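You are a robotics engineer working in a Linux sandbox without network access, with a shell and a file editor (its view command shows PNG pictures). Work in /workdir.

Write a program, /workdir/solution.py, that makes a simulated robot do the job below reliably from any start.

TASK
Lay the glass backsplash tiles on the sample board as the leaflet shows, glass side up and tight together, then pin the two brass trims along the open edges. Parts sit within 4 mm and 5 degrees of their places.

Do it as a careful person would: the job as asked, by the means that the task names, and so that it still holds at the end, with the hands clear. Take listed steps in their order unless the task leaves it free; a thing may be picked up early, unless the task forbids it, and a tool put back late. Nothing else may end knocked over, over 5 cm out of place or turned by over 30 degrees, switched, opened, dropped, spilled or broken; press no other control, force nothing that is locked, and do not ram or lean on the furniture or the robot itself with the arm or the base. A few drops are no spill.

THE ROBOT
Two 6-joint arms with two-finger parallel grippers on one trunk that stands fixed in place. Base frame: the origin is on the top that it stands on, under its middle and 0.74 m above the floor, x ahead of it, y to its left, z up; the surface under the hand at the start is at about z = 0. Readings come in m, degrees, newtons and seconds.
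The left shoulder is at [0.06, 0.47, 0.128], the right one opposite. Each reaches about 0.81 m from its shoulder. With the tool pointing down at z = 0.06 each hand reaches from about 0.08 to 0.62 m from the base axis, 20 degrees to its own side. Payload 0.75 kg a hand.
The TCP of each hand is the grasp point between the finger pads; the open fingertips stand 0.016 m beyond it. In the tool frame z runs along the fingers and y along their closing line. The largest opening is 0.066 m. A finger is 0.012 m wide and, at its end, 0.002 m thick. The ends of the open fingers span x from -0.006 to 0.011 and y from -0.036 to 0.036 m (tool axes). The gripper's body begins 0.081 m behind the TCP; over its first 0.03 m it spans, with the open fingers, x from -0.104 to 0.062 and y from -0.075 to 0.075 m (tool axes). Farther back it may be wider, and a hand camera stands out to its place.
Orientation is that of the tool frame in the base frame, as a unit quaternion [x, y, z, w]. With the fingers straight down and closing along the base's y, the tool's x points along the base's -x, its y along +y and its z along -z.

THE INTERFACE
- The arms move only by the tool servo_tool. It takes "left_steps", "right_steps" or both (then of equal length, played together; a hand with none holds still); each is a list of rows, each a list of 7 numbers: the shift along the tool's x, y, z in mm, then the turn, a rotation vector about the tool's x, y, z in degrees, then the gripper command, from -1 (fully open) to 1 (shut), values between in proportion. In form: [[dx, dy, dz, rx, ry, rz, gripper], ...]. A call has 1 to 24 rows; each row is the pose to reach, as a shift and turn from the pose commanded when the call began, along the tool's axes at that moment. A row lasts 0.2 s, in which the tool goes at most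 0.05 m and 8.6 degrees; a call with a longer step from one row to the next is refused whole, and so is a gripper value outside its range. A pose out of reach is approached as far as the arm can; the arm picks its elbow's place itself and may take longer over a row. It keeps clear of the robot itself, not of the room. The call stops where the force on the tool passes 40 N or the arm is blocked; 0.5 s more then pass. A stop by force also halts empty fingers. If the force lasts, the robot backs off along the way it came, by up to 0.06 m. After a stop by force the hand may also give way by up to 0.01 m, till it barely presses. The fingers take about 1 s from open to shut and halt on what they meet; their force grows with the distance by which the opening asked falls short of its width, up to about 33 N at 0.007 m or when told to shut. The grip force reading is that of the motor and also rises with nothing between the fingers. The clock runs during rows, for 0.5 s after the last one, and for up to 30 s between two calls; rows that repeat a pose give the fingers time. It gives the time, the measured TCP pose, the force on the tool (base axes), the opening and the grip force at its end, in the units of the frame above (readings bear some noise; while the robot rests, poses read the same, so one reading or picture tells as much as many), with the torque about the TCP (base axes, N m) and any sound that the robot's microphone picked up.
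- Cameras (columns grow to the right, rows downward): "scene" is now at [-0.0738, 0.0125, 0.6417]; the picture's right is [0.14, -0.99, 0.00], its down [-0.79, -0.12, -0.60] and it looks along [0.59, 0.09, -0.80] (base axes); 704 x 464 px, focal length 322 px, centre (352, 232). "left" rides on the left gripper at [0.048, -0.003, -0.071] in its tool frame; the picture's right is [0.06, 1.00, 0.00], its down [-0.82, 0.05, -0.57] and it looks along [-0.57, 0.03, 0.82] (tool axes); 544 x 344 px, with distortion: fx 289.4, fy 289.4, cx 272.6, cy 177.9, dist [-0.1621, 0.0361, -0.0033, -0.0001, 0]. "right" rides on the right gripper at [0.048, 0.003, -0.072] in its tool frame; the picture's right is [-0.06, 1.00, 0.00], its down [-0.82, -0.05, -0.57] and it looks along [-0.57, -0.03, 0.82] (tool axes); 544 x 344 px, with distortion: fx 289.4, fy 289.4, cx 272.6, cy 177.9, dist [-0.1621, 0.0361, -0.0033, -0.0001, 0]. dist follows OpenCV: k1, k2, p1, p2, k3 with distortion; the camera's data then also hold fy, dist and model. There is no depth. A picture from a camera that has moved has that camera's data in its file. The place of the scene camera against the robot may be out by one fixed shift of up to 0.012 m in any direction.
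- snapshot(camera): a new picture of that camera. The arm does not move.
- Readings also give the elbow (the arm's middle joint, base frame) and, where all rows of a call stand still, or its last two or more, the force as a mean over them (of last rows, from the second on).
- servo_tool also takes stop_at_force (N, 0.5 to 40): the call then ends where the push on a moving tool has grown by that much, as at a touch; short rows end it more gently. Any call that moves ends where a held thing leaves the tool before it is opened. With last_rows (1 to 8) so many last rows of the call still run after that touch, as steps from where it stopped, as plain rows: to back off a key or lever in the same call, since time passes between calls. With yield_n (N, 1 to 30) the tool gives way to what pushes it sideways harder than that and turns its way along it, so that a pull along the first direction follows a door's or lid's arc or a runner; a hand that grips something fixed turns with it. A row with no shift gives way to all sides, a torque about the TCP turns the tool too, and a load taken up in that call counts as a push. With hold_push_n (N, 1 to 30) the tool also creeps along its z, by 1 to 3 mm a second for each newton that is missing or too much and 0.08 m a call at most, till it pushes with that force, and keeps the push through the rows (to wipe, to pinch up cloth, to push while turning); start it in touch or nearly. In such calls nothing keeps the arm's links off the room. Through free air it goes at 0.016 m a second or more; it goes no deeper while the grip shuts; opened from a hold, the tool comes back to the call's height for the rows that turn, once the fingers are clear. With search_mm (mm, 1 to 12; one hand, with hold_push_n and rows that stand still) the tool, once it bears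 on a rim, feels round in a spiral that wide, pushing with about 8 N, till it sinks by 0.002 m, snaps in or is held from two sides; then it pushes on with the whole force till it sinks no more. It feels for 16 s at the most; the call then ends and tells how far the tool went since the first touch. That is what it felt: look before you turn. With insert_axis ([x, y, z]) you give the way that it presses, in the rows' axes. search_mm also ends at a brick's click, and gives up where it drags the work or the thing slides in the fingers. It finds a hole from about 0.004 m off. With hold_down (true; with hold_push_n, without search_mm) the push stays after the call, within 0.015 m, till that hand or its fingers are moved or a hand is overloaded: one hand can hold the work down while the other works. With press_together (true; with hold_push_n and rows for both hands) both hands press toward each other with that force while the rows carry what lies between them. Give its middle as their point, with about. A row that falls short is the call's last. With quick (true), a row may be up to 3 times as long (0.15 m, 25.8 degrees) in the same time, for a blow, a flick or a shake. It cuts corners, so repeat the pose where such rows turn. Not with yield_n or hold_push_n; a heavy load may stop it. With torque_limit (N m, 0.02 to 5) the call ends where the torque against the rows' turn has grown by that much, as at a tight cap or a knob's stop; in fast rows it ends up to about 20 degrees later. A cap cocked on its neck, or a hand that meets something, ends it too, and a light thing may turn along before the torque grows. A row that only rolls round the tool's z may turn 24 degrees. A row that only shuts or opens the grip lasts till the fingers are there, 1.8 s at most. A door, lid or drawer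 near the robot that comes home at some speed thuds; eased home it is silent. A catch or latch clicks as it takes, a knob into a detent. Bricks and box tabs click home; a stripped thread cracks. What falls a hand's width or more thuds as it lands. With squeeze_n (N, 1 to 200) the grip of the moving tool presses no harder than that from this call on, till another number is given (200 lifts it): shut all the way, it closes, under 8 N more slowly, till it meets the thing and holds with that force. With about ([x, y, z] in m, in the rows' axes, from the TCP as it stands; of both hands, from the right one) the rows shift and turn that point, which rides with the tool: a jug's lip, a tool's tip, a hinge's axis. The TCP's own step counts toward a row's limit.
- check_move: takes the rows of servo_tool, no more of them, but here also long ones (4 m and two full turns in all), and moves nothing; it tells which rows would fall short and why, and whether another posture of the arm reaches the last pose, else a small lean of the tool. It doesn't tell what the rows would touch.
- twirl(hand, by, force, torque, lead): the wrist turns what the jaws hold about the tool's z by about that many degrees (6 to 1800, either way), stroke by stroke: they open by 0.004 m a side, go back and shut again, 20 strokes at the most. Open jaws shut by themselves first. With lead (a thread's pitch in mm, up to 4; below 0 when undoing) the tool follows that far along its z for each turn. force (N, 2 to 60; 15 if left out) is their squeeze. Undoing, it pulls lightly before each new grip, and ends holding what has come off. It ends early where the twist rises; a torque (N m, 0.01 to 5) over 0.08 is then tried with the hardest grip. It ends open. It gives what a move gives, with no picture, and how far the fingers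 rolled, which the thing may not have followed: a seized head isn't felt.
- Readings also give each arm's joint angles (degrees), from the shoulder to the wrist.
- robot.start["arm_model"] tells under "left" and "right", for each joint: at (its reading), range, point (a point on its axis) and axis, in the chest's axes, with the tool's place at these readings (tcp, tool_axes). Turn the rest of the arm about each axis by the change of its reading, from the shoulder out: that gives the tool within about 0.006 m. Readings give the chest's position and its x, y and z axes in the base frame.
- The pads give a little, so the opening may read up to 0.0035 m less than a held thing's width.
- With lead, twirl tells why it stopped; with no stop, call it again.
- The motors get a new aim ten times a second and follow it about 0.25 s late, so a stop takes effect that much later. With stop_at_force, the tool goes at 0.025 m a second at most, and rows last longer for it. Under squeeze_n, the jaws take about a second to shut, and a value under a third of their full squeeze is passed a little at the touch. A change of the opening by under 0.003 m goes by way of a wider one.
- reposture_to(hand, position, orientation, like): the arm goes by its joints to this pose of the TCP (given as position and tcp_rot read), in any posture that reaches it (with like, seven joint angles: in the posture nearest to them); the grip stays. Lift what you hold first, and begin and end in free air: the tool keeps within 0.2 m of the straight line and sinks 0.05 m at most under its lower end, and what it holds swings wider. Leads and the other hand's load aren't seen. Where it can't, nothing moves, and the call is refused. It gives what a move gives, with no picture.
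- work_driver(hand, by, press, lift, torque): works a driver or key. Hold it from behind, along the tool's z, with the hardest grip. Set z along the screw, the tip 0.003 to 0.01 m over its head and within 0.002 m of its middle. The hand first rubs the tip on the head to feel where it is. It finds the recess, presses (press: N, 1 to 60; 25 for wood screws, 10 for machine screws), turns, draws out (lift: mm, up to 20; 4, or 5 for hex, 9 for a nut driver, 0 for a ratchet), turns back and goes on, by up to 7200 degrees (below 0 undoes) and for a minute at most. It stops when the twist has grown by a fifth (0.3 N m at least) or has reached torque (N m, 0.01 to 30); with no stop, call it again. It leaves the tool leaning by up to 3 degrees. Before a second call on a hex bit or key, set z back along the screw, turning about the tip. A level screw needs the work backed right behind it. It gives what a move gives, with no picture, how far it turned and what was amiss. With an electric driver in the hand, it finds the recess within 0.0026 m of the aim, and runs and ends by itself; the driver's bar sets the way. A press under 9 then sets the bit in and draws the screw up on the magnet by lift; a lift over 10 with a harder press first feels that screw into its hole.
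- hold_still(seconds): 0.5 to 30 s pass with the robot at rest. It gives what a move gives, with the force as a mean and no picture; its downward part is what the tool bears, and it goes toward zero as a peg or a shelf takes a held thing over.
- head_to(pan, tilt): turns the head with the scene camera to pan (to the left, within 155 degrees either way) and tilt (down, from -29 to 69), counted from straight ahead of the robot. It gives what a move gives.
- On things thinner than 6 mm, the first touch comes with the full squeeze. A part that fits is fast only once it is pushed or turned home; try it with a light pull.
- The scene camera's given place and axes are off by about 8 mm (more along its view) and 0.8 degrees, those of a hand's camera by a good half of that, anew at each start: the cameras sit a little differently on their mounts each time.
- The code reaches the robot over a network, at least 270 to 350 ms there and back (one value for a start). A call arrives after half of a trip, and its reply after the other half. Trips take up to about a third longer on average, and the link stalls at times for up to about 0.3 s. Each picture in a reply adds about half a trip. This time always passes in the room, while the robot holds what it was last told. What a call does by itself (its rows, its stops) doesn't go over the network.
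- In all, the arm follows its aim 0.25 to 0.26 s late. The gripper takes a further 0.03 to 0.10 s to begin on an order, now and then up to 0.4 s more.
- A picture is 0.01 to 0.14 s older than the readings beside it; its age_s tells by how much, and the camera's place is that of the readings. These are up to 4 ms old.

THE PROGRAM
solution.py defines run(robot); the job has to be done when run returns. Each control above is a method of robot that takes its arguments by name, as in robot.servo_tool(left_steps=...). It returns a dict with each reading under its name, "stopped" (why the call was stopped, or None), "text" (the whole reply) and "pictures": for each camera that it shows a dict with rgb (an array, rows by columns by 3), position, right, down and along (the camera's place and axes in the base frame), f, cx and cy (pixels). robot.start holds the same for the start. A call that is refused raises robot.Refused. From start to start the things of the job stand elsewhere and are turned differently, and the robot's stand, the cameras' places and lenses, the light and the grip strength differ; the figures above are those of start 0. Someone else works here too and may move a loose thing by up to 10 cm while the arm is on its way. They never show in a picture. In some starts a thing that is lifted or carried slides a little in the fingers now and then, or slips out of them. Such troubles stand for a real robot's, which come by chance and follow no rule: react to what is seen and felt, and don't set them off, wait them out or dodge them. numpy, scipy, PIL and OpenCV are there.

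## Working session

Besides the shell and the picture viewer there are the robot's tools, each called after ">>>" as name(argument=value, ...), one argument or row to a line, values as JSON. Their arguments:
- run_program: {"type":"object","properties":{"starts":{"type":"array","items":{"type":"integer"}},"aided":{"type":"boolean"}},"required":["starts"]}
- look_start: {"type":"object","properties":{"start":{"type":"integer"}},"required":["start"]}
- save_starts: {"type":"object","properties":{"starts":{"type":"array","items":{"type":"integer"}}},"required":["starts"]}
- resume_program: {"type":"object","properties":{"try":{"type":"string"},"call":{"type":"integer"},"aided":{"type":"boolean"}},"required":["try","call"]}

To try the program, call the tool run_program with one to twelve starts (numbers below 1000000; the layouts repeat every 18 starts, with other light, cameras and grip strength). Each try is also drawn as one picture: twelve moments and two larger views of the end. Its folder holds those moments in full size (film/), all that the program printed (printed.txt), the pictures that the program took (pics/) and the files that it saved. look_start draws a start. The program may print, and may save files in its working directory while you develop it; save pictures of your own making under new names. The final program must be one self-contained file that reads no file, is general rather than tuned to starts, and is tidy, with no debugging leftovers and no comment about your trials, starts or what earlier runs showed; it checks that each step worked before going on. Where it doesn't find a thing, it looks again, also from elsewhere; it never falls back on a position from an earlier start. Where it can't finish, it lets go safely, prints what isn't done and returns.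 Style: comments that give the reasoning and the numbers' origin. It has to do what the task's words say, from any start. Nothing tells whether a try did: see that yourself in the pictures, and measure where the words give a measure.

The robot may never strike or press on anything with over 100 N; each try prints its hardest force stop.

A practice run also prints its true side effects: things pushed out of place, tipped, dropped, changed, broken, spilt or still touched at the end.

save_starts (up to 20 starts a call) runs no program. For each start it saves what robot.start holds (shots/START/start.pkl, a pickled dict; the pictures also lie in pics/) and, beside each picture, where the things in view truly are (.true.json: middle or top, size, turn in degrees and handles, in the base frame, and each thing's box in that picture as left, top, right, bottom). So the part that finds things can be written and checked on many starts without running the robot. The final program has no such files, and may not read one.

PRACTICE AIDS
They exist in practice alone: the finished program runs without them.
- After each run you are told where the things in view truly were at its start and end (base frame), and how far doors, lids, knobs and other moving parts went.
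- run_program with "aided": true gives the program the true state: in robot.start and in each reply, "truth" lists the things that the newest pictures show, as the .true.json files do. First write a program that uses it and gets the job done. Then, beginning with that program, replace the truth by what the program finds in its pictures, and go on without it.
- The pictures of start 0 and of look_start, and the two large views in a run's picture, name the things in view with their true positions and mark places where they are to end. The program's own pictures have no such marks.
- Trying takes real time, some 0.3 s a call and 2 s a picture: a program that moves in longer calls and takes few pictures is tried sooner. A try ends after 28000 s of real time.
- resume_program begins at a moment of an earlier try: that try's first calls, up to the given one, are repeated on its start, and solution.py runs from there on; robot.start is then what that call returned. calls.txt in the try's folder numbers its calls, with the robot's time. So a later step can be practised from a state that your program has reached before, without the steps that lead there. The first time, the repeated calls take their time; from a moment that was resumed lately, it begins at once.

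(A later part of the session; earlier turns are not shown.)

```bash
cd /workdir && cat build.sh && wc -l src/* dev/* && cat src/p1_geometry.py
```

```text
#!/bin/bash
# build.sh [extra files...]: concatenates the parts into solution.py
cd /workdir; cat src/p?_*.py "$@" > solution.py; python3 -m py_compile solution.py && wc -l solution.py
    46 src/debug.py
   232 src/p1_geometry.py
   416 src/p2_vision.py
   130 src/p3_arm.py
   109 src/p4_bench.py
    37 dev/an1.py
    14 dev/an2.py
     8 dev/an3.py
    74 dev/an4.py
    94 dev/an5.py
    27 dev/an6.py
    15 dev/an7.py
    13 dev/an8.py
    22 dev/bg.py
   286 dev/boardfit.pkl
    21 dev/e1.py
    39 dev/e2.py
    25 dev/e3.py
    68 dev/e4.py
    20 dev/e5.py
    66 dev/e6.py
    17 dev/e7.py
    24 dev/ehead.py
    42 dev/explib.py
    32 dev/feas.py
     7 dev/fingerfit.pkl
    19 dev/jm.py
    14 dev/jm2.py
    11 dev/jm3.py
    27 dev/kin0.py
    14 dev/lay.py
    21 dev/show.py
    54 dev/t.py
    16 dev/tb1.py
    17 dev/tp1.py
    19 dev/view.py
    90 dev/vis0.py
  2186 total
import itertools
import math
from collections import namedtuple

import cv2
import numpy as np
from scipy.spatial.transform import Rotation

MM = 0.001
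DEG = math.pi / 180


# ---------------------------------------------------------------------------
# Poses: 4 x 4 matrices in metres
# ---------------------------------------------------------------------------

def shift(x=0.0, y=0.0, z=0.0):
    pose = np.eye(4)
    pose[:3, 3] = x, y, z
    return pose


def turn(axis, angle):
    """A turn about x (0), y (1) or z (2)."""
    i, j = (axis + 1) % 3, (axis + 2) % 3
    pose = np.eye(4)
    pose[i, i] = pose[j, j] = math.cos(angle)
    pose[j, i] = math.sin(angle)
    pose[i, j] = -pose[j, i]
    return pose


def inverse(pose):
    back = np.eye(4)
    back[:3, :3] = pose[:3, :3].T
    back[:3, 3] = -pose[:3, :3].T @ pose[:3, 3]
    return back


def apply(pose, points):
    return np.asarray(points) @ pose[:3, :3].T + pose[:3, 3]


def to_pose(step):
    """The pose of a step, which is a shift followed by a rotation vector."""
    pose = shift(*step[:3])
    pose[:3, :3] = Rotation.from_rotvec(step[3:]).as_matrix()
    return pose


def to_step(pose):
    return np.r_[pose[:3, 3], Rotation.from_matrix(pose[:3, :3]).as_rotvec()]


def frame(axes, origin):
    """A pose from rounded axes (as columns), made exactly square."""
    u, _, v = np.linalg.svd(axes)
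    pose = shift(*origin)
    pose[:3, :3] = u @ v
    return pose


def adjoint(pose):
    """Carries a small step from the axes of a pose to those of its parent."""
    axes = pose[:3, :3]
    return np.block([[axes, np.cross(pose[:3, 3], axes.T).T], [np.zeros((3, 3)), axes]])


def spread(*sigmas):
    """The covariance of a step from (mm, degrees) or from six such figures."""
    sigmas = np.repeat(sigmas, 6 // len(sigmas))
    return np.diag((sigmas * np.repeat([MM, DEG], 3)) ** 2)


def heading(pose):
    return math.atan2(pose[1, 0], pose[0, 0])


def level(pose):
    """The same place and heading, without any tilt."""
    return shift(*pose[:3, 3]) @ turn(2, heading(pose))


def wrap(angle):
    return (angle + math.pi) % (2 * math.pi) - math.pi


def distance(a, b):
    return float(np.linalg.norm(a[:3, 3] - b[:3, 3]))


def ramp(value, zero, one):
    return np.clip((value - zero) / (one - zero), 0, 1)


# ---------------------------------------------------------------------------
# The things of the job. Sizes were measured in hand-camera pictures.
# ---------------------------------------------------------------------------

Box = namedtuple("Box", "low high colour")
Kind = namedtuple("Kind", "name size colour")


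def box_mm(low, high, colour):
    return Box(np.array(low) * MM, np.array(high) * MM, colour)


def kind_mm(name, size, colour):
    return Kind(name, tuple(length * MM for length in size), colour)


# The board's frame lies in the middle of its top face, x to the right and y
# upward as the leaflet draws it, with the fixed brass rails at left and top.
SLAB = box_mm((-155, -122.5, -20), (155, 122.5, 0), "grey")
RAILS = [box_mm((-147, -72.5, 0), (-135, 114.5, 14), "brass"),
         box_mm((-147, 102.5, 0), (127, 114.5, 14), "brass")]
CORNER = np.array([-135, 102.5]) * MM
BOARD_TOP = 20 * MM
HOLES = np.array([(-122, -79), (90, -79), (121.5, -60), (121.5, 77)]) * MM
HOLE_RADIUS = 3.15 * MM

# A part's frame lies in its middle, x along it and z toward its show side.
GREEN = kind_mm("green tile", (100, 50, 8), "green")
GREEN_HALF = kind_mm("green half tile", (50, 50, 8), "green")
WHITE = kind_mm("white tile", (100, 50, 8), "white")
WHITE_HALF = kind_mm("white half tile", (50, 50, 8), "white")
TEAL = kind_mm("teal tile", (100, 50, 8), "teal")
TEAL_HALF = kind_mm("teal half tile", (50, 50, 8), "teal")
MOSAIC = kind_mm("blue mosaic strip", (125, 25, 8), "blue")
LONG_TRIM = kind_mm("long brass trim", (262, 12, 14), "brass")
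SHORT_TRIM = kind_mm("short brass trim", (187, 12, 14), "brass")
PIN_LENGTH, PIN_RADIUS, PIN_FROM_END = 9 * MM, 2.5 * MM, 25 * MM

# Steps 2 to 5 of the leaflet: the rows from the top rail down, each from the
# left rail on. Step 6 pins the trims; each lies over its pair of holes.
ROWS = [(GREEN, GREEN, GREEN_HALF), (MOSAIC, MOSAIC),
        (WHITE_HALF, WHITE, WHITE), (GREEN, TEAL, TEAL_HALF)]
TRIMS = [(LONG_TRIM, HOLES[:2]), (SHORT_TRIM, HOLES[2:])]


def part_box(kind):
    half = np.array(kind.size) / 2
    return Box(-half, half, kind.colour)


def box_corners(box):
    return np.array(list(itertools.product(*zip(box.low, box.high))))


def box_distance(box, points):
    """How far points lie outside a box; zero within it."""
    return np.linalg.norm(np.maximum(np.maximum(box.low - points, points - box.high), 0), axis=-1)


def same_looks(kind):
    """The turns about a part's z that leave it looking the same."""
    count = 4 if kind.size[0] == kind.size[1] else 2
    return [turn(2, 2 * math.pi * k / count) for k in range(count)]


# ---------------------------------------------------------------------------
# The arms. Link lengths are those of robot.start["arm_model"].
# ---------------------------------------------------------------------------

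SIDES = {"left": -1, "right": 1}
UPPER_ARM, UPPER_ARM_BEND = math.hypot(0.06, 0.3), math.atan2(0.06, 0.3)
FOREARM, WRIST_TO_TCP = 0.3, 0.1997
# "The hand" here is the middle of the fingertips' edge, with the tool's axes.
TCP_TO_HAND = shift(4.3 * MM, 0, 16 * MM)
TIP_HALF_WIDTH = 4.9 * MM
FULL_GAP = 66 * MM
POINTING_DOWN = turn(1, math.pi)
# The joints' ranges less a margin. The elbow stays bent and the wrist folded,
# clear of the postures in which small moves of the hand swing the joints.
JOINT_LOW = np.array([-150, -90, 32, -150, 20, -168]) * DEG
JOINT_HIGH = np.array([150, 66, 165, 150, 120, 168]) * DEG


def shoulder(side):
    return np.array([0.06, -0.47 * SIDES[side], 0.1281])


def arm_frames(side, joints):
    """The poses of the elbow, the wrist and the hand."""
    elbow = (shift(*shoulder(side)) @ turn(2, joints[0]) @ turn(1, joints[1])
             @ shift(0.06, 0, 0.3) @ turn(1, joints[2]))
    wrist = elbow @ shift(z=FOREARM) @ turn(2, joints[3]) @ turn(1, joints[4])
    return elbow, wrist, wrist @ turn(2, joints[5]) @ shift(z=WRIST_TO_TCP) @ TCP_TO_HAND


def forward(side, joints):
    return arm_frames(side, joints)[2]


def backward(side, hand):
    """The joints (elbow up) that put the hand at a pose; None out of reach."""
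    x, y, z = apply(hand, -TCP_TO_HAND[:3, 3] - (0, 0, WRIST_TO_TCP)) - shoulder(side)
    out = math.hypot(x, y)
    cosine = (out * out + z * z - UPPER_ARM ** 2 - FOREARM ** 2) / (2 * UPPER_ARM * FOREARM)
    if abs(cosine) > 1:
        return None
    bend = math.acos(cosine)
    swing = math.atan2(y, x)
    lift = (math.atan2(out, z) - UPPER_ARM_BEND
            - math.atan2(FOREARM * math.sin(bend), UPPER_ARM + FOREARM * cosine))
    elbow = bend + UPPER_ARM_BEND
    rest = turn(1, -lift - elbow) @ turn(2, -swing) @ hand
    return np.array([swing, lift, elbow, math.atan2(rest[1, 2], rest[0, 2]),
                     math.acos(max(-1.0, min(1.0, rest[2, 2]))), math.atan2(rest[2, 1], -rest[2, 0])])


def given_mount(side):
    """The camera's pose on the hand as the robot reports it."""
    s = SIDES[side]
    axes = [[-0.0598 * s, -0.8157, -0.5755], [0.9982, -0.049 * s, -0.0342 * s], [0, -0.5765, 0.8171]]
    return inverse(TCP_TO_HAND) @ frame(np.array(axes), (0.048, 0.003 * s, -0.0714))


# A finger in the hand's frame (mm), y counted outward from its inner tip.
# Three straight edges of its silhouette serve to find the camera's true mount.
FINGER_EDGES = np.array([[(4.9, -0.1, 0), (-4.9, -0.1, 0)],
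                         [(-4.9, -0.1, 0), (-21.55, 4.56, -46)],
                         [(4.9, 1.82, 0), (14.1, 22.2, -46)]]) * MM
FINGER_OUTLINE = np.array([(-32, 7.5, -76), (-4.9, -0.1, 0), (4.9, -0.1, 0), (4.9, 1.8, 0),
                           (14.1, 22.2, -46), (17, 27, -58), (24, 29, -62), (26, 60, -62),
                           (-4, 80, -76)]) * MM


def on_finger(points, gap, sign):
    return (points + (0, gap / 2, 0)) * (1, sign, 1)
```

```bash
cd /workdir && cat src/p2_vision.py
```

```text
# ---------------------------------------------------------------------------
# Pictures
# ---------------------------------------------------------------------------

# Hues are log(R/G) and log(B/G), counted from the board's grey.
WOOD_HUE, TRAY_HUE, GREEN_HUE = (0.14, -0.22), (-0.19, 0.11), (-0.17, -0.19)
USUAL_CAST, CAST_SIGMA = np.array([0.06, -0.08]), 0.07
WOOD_OVER_GREY = 0.22  # the table is this much brighter than the board (log)
EDGE_NOISE = 0.35  # px, what is left of blur and bloom along a whole edge


class Picture:
    """A hand camera's picture, with the camera's pose and what the fingers hide."""

    def __init__(self, data, mount, hand, gap):
        self.data, self.mount, self.gap = data, mount, gap
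        self.camera = hand @ mount
        self.hand = hand
        self.rgb = cv2.GaussianBlur(data["rgb"].astype(np.float32), (0, 0), 0.6)
        self.size = np.array(self.rgb.shape[1::-1])
        self.free = self._free_of_fingers()
        self.colours = self._colours()

    def project(self, points):
        """Pixels of points in the camera's frame; far outside if out of view."""
        depth = np.maximum(points[..., 2], 1e-3)
        x, y = points[..., 0] / depth, points[..., 1] / depth
        # The lens model holds out to the picture's corners, a slope of about 1.4.
        squeeze = np.minimum(1, 1.9 / np.maximum(np.hypot(x, y), 1e-9))
        x, y = x * squeeze, y * squeeze
        k1, k2, p1, p2, k3 = self.data["dist"]
        r2 = x * x + y * y
        gain = 1 + r2 * (k1 + r2 * (k2 + r2 * k3))
        return np.stack([self.data["f"] * (x * gain + 2 * p1 * x * y + p2 * (r2 + 2 * x * x)) + self.data["cx"],
                         self.data["fy"] * (y * gain + 2 * p2 * x * y + p1 * (r2 + 2 * y * y)) + self.data["cy"]], -1)

    def pixels(self, points):
        """Pixels of points in the base frame."""
        return self.project(apply(inverse(self.camera), points))

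    def shows(self, pixels):
        return sample(self.free, pixels) > 0.99

    def _free_of_fingers(self):
        hidden = np.zeros(self.rgb.shape[:2], np.uint8)
        for sign in (1, -1):
            corners = on_finger(FINGER_OUTLINE, self.gap, sign)
            ring = np.linspace(corners, np.roll(corners, -1, 0), 12, axis=1).reshape(-1, 3)
            cv2.fillPoly(hidden, [np.round(self.project(apply(inverse(self.mount), ring))).astype(np.int32)], 1)
        hidden[[0, -1]] = hidden[:, [0, -1]] = 1
        return 1 - cv2.dilate(hidden, np.ones((7, 7), np.uint8)).astype(np.float32)

    def _colours(self):
        """For each material, a map from 0 to 1 of how much a pixel looks like it."""
        logs = np.log(self.rgb + 5)
        a, b, light = logs[..., 0] - logs[..., 1], logs[..., 2] - logs[..., 1], logs[..., 1]
        usable = (self.free > 0) & (self.rgb.max(2) < 250) & (self.rgb.max(2) > 50)
        cast = colour_cast(a[usable], b[usable])
        a, b = a - cast[0], b - cast[1]

        def near(hue, within):
            return ramp(np.hypot(a - hue[0], b - hue[1]), 2 * within, within)

        grey, wood = near((0, 0), 0.06), near(WOOD_HUE, 0.07)
        plain = np.r_[light[(grey > 0.9) & usable], light[(wood > 0.9) & (self.free > 0)] - WOOD_OVER_GREY]
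        light = light - (np.median(plain) if len(plain) > 500 else math.log(150))
        glare = ramp(self.rgb.min(2), 215, 245)
        white = np.maximum(near((-0.02, 0.01), 0.08) * ramp(light, 0.05, 0.35), glare)
        yellow = ramp(-b - 0.9 * a, 0.14, 0.26) * ramp(a, -0.14, -0.08)
        return {"grey": grey * ramp(light, -0.9, -0.6) * ramp(light, 0.5, 0.3),
                "wood": wood,
                "tray": near(TRAY_HUE, 0.07),
                "green": ramp(-a - b, 0.1, 0.22) * ramp(a, -0.02, -0.07) * ramp(b, -0.02, -0.08) * ramp(a, -0.4, -0.3),
                "teal": ramp(-a - 1.5 * np.abs(b - 0.02), 0.18, 0.32),
                "blue": ramp(b, 0.17, 0.25) * ramp(a, -0.03, -0.1),
                "white": white,
                "glare": glare,
                "yellow": yellow,
                "brass": np.maximum(yellow, glare),
                "dark": ramp(light, -0.25, -0.6)}


def sample(image, pixels):
    """Values of an image between its pixels; zero outside it."""
    pixels = np.asarray(pixels, np.float32)
    rows = pixels.reshape(-1, pixels.shape[-2] if pixels.ndim > 1 else 1, 2)
    values = cv2.remap(image, rows, None, cv2.INTER_LINEAR, borderMode=cv2.BORDER_CONSTANT)
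    return values.reshape(pixels.shape[:-1] + image.shape[2:])


def colour_cast(a, b):
    """The tint of light and camera: the offset that best explains the three large surfaces."""
    counts = np.histogram2d(a, b, bins=121, range=[(-0.605, 0.605)] * 2)[0]
    density = cv2.GaussianBlur(counts.astype(np.float32), (0, 0), 2.0)
    score = sum(np.roll(density, (-round(100 * da), -round(100 * db)), (0, 1)) * weight
                for (da, db), weight in (((0, 0), 1.0), (WOOD_HUE, 0.7), (TRAY_HUE, 1.0)))
    offsets = np.stack(np.mgrid[-60:61, -60:61], -1) / 100
    score = (score + 1e-6) * np.exp(-0.5 * np.sum(((offsets - USUAL_CAST) / CAST_SIGMA) ** 2, -1))
    return offsets[np.unravel_index(score.argmax(), score.shape)].astype(np.float32)


# ---------------------------------------------------------------------------
# Fitting known shapes to the edges in a picture
# ---------------------------------------------------------------------------

# Points along one edge, its direction, a point on its inner side, the material
# on that side, and whether that side is brighter (1), darker (-1) or either (0).
Edge = namedtuple("Edge", "points direction inner colour brighter")
Fit = namedtuple("Fit", "pose covariance support seen")


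def straight_edge(start, end, inner, colour, brighter=0):
    length = np.linalg.norm(end - start)
    count = max(3, round(length / (4 * MM)))
    places = (np.arange(count)[:, None] + 1) / (count + 1)
    return Edge(start + places * (end - start), (end - start) / length, inner, colour, brighter)


def box_edges(box, eye, top_only=False):
    """The edges of a box's silhouette as seen from eye, or those of its top face."""
    bounds, edges = np.array([box.low, box.high]), []
    faces = np.array([eye < box.low, eye > box.high])
    for along, i, j in itertools.product(range(3), (0, 1), (0, 1)):
        first, second = [axis for axis in range(3) if axis != along]
        if not (along < 2 and j == 1 if top_only else faces[i, first] != faces[j, second]):
            continue
        start, end = bounds.copy()
        start[first] = end[first] = bounds[i, first]
        start[second] = end[second] = bounds[j, second]
        inner = bounds.mean(0)
        if top_only:
            inner[2] = box.high[2]
        edges.append(straight_edge(start, end, inner, box.colour))
    return edges


def hole_edges():
    angles = np.arange(8) * math.pi / 4
    ring = np.c_[np.cos(angles), np.sin(angles), 0 * angles]
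    return [Edge(np.r_[hole, 0] + HOLE_RADIUS * ring, np.cross((0, 0, 1), ring), np.r_[hole, 0], "dark", -1)
            for hole in HOLES]


def behind(box, points, eye, margin):
    """Which points a box, grown by margin, hides from eye."""
    rays = eye - points
    rays[np.abs(rays) < 1e-9] = 1e-9
    near, far = (box.low - margin - points) / rays, (box.high + margin - points) / rays
    return np.maximum(near, far).min(1) > np.maximum(np.minimum(near, far).max(1), 0)


class Shape:
    """Boxes, and maybe further edges, that move together."""

    def __init__(self, boxes, fixed_edges=(), plain=()):
        self.boxes, self.fixed_edges, self.plain = list(boxes), list(fixed_edges), list(plain)

    def edges(self, eye):
        """The edges that show from eye, which is given in the shape's own frame."""
        edges = [(edge, None) for edge in self.fixed_edges]
        edges += [(edge, box) for box in self.boxes for edge in box_edges(box, eye)]
        shown = []
        for edge, owner in edges:
            keep = np.ones(len(edge.points), bool)
            for box in self.boxes + self.plain:
                if box is not owner:
                    keep &= ~behind(box, edge.points, eye, 0.7 * MM)
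            shown.append((edge, keep))
        return shown


class Outline:
    """A shape's edge points as they fall in a picture at one pose."""

    def __init__(self, picture, shape, pose, covers=()):
        local = inverse(picture.camera) @ pose
        shown = shape.edges(inverse(local)[:3, 3])

        def gather(field):
            return np.concatenate([np.broadcast_to(getattr(edge, field), edge.points.shape) for edge, _ in shown])

        points, keep = gather("points"), np.concatenate([keep for _, keep in shown])
        which = np.repeat(np.arange(len(shown)), [len(keep) for _, keep in shown])
        for box, place in covers:
            keep &= ~behind(box, apply(inverse(place) @ pose, points), apply(inverse(place), picture.camera[:3, 3]), 2 * MM)
        pixels = picture.project(apply(local, points))
        keep &= picture.shows(pixels)
        self.points, self.pixels, self.which = points[keep], pixels[keep], which[keep]
        self.edges, self.picture = [edge for edge, _ in shown], picture
        along = picture.project(apply(local, self.points + 1e-4 * gather("direction")[keep])) - self.pixels
        inward = picture.project(apply(local, self.points + 1e-3 * (gather("inner")[keep] - self.points))) - self.pixels
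        self.spacing = np.linalg.norm(along, axis=1) * 40  # px between neighbouring points
        self.along = along / np.maximum(np.linalg.norm(along, axis=1, keepdims=True), 1e-12)
        across = self.along[:, ::-1] * (1, -1)
        self.outward = across * np.where(np.sum(across * inward, 1) > 0, -1, 1)[:, None]
        # How far each point moves outward in the picture for a step of the shape.
        moved = [picture.project(apply(local @ to_pose(1e-5 * step), self.points)) for step in np.eye(6)]
        self.slopes = np.sum((np.array(moved) - self.pixels) * self.outward, -1).T / 1e-5

    def strengths(self, reach):
        """How much it looks like this edge, from reach px inside to reach px outside."""
        offsets = np.arange(-reach - 2, reach + 3)
        pixels = self.pixels[:, None] + offsets[:, None] * self.outward[:, None]
        profile = sum(sample(self.picture.rgb, pixels + k * self.along[:, None]) for k in (-1.5, 0, 1.5)) / 3
        change = profile[:, 1:-3] - profile[:, 3:-1]
        contrast = np.linalg.norm(change, axis=2)
        likeness = np.ones_like(contrast)
        for index in np.unique(self.which):
            edge, rows = self.edges[index], self.which == index
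            if edge.colour:
                inside = sample(self.picture.colours[edge.colour], pixels[rows])
                likeness[rows] = 0.25 + 0.55 * inside[:, :-4] + 0.2 * np.maximum(inside[:, :-4] - inside[:, 4:], 0)
            contrast[rows] *= edge.brighter * change[rows].sum(2) >= 0
        peak = np.ones_like(contrast, bool)
        peak[:, [0, -1]] = False
        peak[:, 1:-1] = (contrast[:, 1:-1] >= contrast[:, 2:]) & (contrast[:, 1:-1] > contrast[:, :-2])
        # Grain gives contrasts up to about 10 grey levels, a real edge 30 or more.
        strength = peak * likeness * (contrast ** 2 / (contrast ** 2 + 20 ** 2)) * self.picture.shows(pixels[:, 2:-2])
        left, right = np.roll(contrast, 1, 1), np.roll(contrast, -1, 1)
        fraction = np.clip(0.5 * (left - right) / np.minimum(left - 2 * contrast + right, -1e-6), -0.5, 0.5)
        return strength, offsets[2:-2] + fraction


def likeliest_step(outline, covariance, tries=300):
    """The step that brings most of an outline onto edges.

    Each try ties a few random points to edges that are still plausible for
    them, narrowing its pose as it goes. So stray edges can't trap the fit.
    """
    slopes, rng = outline.slopes, np.random.default_rng(0)
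    sigmas = np.sqrt(np.einsum("ni,ij,nj->n", slopes, covariance, slopes))
    reach = int(np.clip(3 * np.percentile(sigmas, 80), 4, 50))
    strength, offsets = outline.strengths(reach)
    steps, spreads = np.zeros((tries, 6)), np.tile(covariance, (tries, 1, 1))
    # Short edges fix directions that long ones leave open, so they are drawn more often.
    chances = 1 / np.sqrt(np.bincount(outline.which)[outline.which])
    for _ in range(14):
        point = rng.choice(len(slopes), tries, p=chances / chances.sum())
        gain = np.einsum("tij,tj->ti", spreads, slopes[point])
        variance = np.sum(gain * slopes[point], 1) + 0.7 ** 2
        miss = offsets[point] - np.sum(steps * slopes[point], 1)[:, None]
        odds = np.cumsum(strength[point] ** 2 * np.exp(-0.25 * miss ** 2 / variance[:, None]), 1)
        drawn = rng.random(tries) * (odds[:, -1] + 0.03)
        tied = drawn < odds[:, -1]
        miss = miss[np.arange(tries), (odds > drawn[:, None]).argmax(1)]
        steps += gain * (tied * miss / variance)[:, None]
        spreads -= gain[:, :, None] * gain[:, None] * (tied / variance)[:, None, None]
    soft = cv2.GaussianBlur(strength.astype(np.float32), (7, 1), 1.2) * 3
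    columns = np.clip(np.round(steps @ slopes.T).astype(int) + reach, 0, 2 * reach)
    weights = np.minimum(1, 12 / np.bincount(outline.which)[outline.which]) ** 0.5
    scores = soft[np.arange(len(slopes)), columns] @ weights
    scores -= 0.25 * np.einsum("ti,ij,tj->t", steps, np.linalg.inv(covariance), steps)
    return steps[scores.argmax()]


def fit_shape(picture, shape, guess, covariance, covers=()):
    """Fits a shape near a guess, whose covariance is given in the shape's own axes.

    covers are (box, pose) pairs that may stand in front of it. The fit's support
    is the share of the outline that lies on fitting edges, seen its length in px.
    """
    pose, prior = guess, np.linalg.inv(covariance)
    outline = Outline(picture, shape, pose, covers)
    for stage in range(6):
        if len(outline.points) < 8:
            return Fit(guess, covariance, 0.0, 0.0)
        if stage < 2:
            step = likeliest_step(outline, covariance if stage == 0 else covariance / 6)
        else:
            strength, offsets = outline.strengths(4)
            best = (strength * np.exp(-0.5 * (offsets / 1.5) ** 2)).argmax(1)
            strength, miss = (values[np.arange(len(best)), best] for values in (strength, offsets))
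            # The errors along one edge go together: it counts as four points at most.
            weights = strength / (1 + (miss / 0.7) ** 2) ** 2 / EDGE_NOISE ** 2
            weights *= np.minimum(1, 4 / np.bincount(outline.which)[outline.which])
            information = prior + outline.slopes.T @ (outline.slopes * weights[:, None])
            step = np.linalg.solve(information, outline.slopes.T @ (weights * miss) - prior @ to_step(inverse(guess) @ pose))
        pose = pose @ to_pose(step)
        if stage < 5:
            outline = Outline(picture, shape, pose, covers)
    lengths = np.minimum(outline.spacing, 8)
    support = np.sum(lengths * ramp(strength, 0.1, 0.45) * ramp(np.abs(miss), 1.8, 1.0)) / lengths.sum()
    return Fit(pose, np.linalg.inv(information), float(support), float(lengths.sum()))


def finger_shape(gap):
    edges = []
    for sign in (1, -1):
        inner = on_finger(np.array([0, 6, -18]) * MM, gap, sign)
        edges += [straight_edge(*on_finger(ends, gap, sign), inner, None, -1) for ends in FINGER_EDGES]
    return Shape([], edges)


def bevelled(box):
    """A brass bar as its outline shows it: its edges are rounded off."""
    return Box(box.low + 0.35 * MM, box.high - 0.35 * MM, box.colour)


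def board_shape(loose=()):
    """The board, less what the boxes of parts on it hide."""
    return Shape(map(bevelled, RAILS), box_edges(SLAB, np.zeros(3), top_only=True) + hole_edges(), loose)


def part_shape(kind):
    box = part_box(kind)
    if kind.colour == "brass":
        return Shape([bevelled(box)])
    # The glass stands 1 mm back from the rim of a backing 3 mm thick.
    return Shape([Box(box.low + np.array([1, 1, 3]) * MM, box.high - np.array([1, 1, 0]) * MM, kind.colour)])


# ---------------------------------------------------------------------------
# Searching a picture for things whose place isn't known
# ---------------------------------------------------------------------------

WORK_AREA = np.array([(0.02, -0.75), (0.72, 0.75)])  # what the hands can reach on the table
SIGHT = 0.42  # farther from the camera, a pixel covers more than 1.5 mm


class PlanView:
    """A picture as seen from straight above, true to scale at one height."""

    def __init__(self, picture, height, cell):
        self.picture, self.height, self.cell = picture, height, cell
        eye, ahead = picture.camera[:3, 3], picture.camera[:3, 2]
        self.middle = eye[:2] + ahead[:2] * min((eye[2] - height) / max(-ahead[2], 0.1), 0.25)
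        self.half = round(0.36 / cell)
        cells = np.stack(np.mgrid[-self.half:self.half + 1, -self.half:self.half + 1][::-1], -1)
        self.points = np.dstack([self.middle + cells * cell, np.full(cells.shape[:2], height)])
        self.pixels = picture.pixels(self.points).astype(np.float32)
        near = np.linalg.norm(self.points[..., :2] - eye[:2], axis=2) < SIGHT
        inside = np.all((self.points[..., :2] > WORK_AREA[0]) & (self.points[..., :2] < WORK_AREA[1]), 2)
        self.shown = (picture.shows(self.pixels) & near & inside).astype(np.float32)

    def colour(self, name):
        return sample(self.picture.colours[name], self.pixels)

    def search(self, maps, angles, score, count):
        """The best few level poses for a pattern, as (score, pose).

        score gets a function mean(map, x, y, length, width), which gives at every
        cell the mean of a map over that rectangle in the pattern's axes, and the
        share of the rectangle that is shown.
        """
        size, found = 2 * self.half + 1, []
        layers = np.dstack([layer * self.shown for layer in maps] + [self.shown]).astype(np.float32)
        for angle in angles:
            warp = cv2.getRotationMatrix2D((self.half, self.half), angle / DEG, 1)
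            turned = cv2.split(cv2.warpAffine(layers, warp, (size, size)))

            def mean(index, x, y, length, width):
                cells = tuple(2 * int(side / self.cell / 2) + 1 for side in (length, width))
                offset = (-round(y / self.cell), -round(x / self.cell))
                total, shown = (np.roll(cv2.blur(turned[k], cells, borderType=cv2.BORDER_CONSTANT), offset, (0, 1))
                                for k in (index, -1))
                return total / (shown + 0.05), shown

            scores = score(mean).astype(np.float32)
            for _ in range(count):
                _, value, _, (column, row) = cv2.minMaxLoc(scores)
                place = (np.array([column, row]) - self.half) * self.cell
                found.append((value, shift(*self.middle, self.height) @ turn(2, angle) @ shift(*place)))
                cv2.circle(scores, (column, row), round(0.02 / self.cell), -9.0, -1)
        best = []
        for value, pose in sorted(found, key=lambda item: -item[0]):
            if len(best) < count and all(distance(pose, other) > 0.02 or abs(wrap(heading(pose) - heading(other))) > 25 * DEG
                                         for _, other in best):
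                best.append((value, pose))
        return best


def sides_mean(mean, index, length, width, gap, band):
    """A map's means in bands along the four sides of a rectangle, gap outside it."""
    x, y = length / 2 + gap + band / 2, width / 2 + gap + band / 2
    return ([mean(index, sign * x, 0, band, width) for sign in (1, -1)]
            + [mean(index, 0, sign * y, length, band) for sign in (1, -1)])


def board_guesses(picture):
    """Poses at which a grey slab shows, with brass where its rails belong."""
    plan = PlanView(picture, BOARD_TOP, 4 * MM)
    tiles = sum(plan.colour(name) for name in ("green", "teal", "blue", "white"))
    slab = np.minimum(plan.colour("grey") + 0.5 * tiles, 1)
    length, width = (SLAB.high - SLAB.low)[:2]

    def score(mean):
        inside, shown = mean(0, 0, 0, length, width)
        total = inside * ramp(shown, 0.1, 0.5)
        for outside, seen in sides_mean(mean, 0, length, width, 4 * MM, 20 * MM):
            total += 0.25 * (0.5 - outside) * ramp(seen, 0, 0.4) * inside
        for rail in RAILS:
            brass, seen = mean(1, *(rail.low + rail.high)[:2] / 2, *((rail.high - rail.low)[:2] + 16 * MM))
            total += 0.6 * (brass - 0.1) * ramp(seen, 0, 0.4) * inside
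        return total

    return [pose for _, pose in plan.search([slab, plan.colour("brass")], np.arange(0, 360, 5) * DEG, score, 4)]


def part_guesses(picture, kind, height, count):
    """Poses at which a patch of a part's colour and size shows."""
    plan = PlanView(picture, height + kind.size[2] / 2, 3 * MM)
    own = plan.colour(kind.colour)
    length, width = kind.size[:2]

    def score(mean):
        # Glare hides the glass's colour in places, so it counts for a little.
        inside, shown = mean(1, 0, 0, length - 3 * MM, width - 3 * MM)
        sides = sides_mean(mean, 0, length, width, 6 * MM, 9 * MM)
        spill = np.max([outside + 0.4 * (1 - seen) for outside, seen in sides], 0)
        return inside * ramp(shown, 0.3, 0.8) - 0.6 * spill - 0.1 * sum(outside for outside, _ in sides)

    angles = np.arange(0, 360 / len(same_looks(kind)), 4 if kind.colour == "brass" else 7.5) * DEG
    found = plan.search([own, np.maximum(own, 0.5 * plan.colour("glare"))], angles, score, count)
    return [pose @ shift(z=-kind.size[2] / 2) for value, pose in found if value > 0.2]
```

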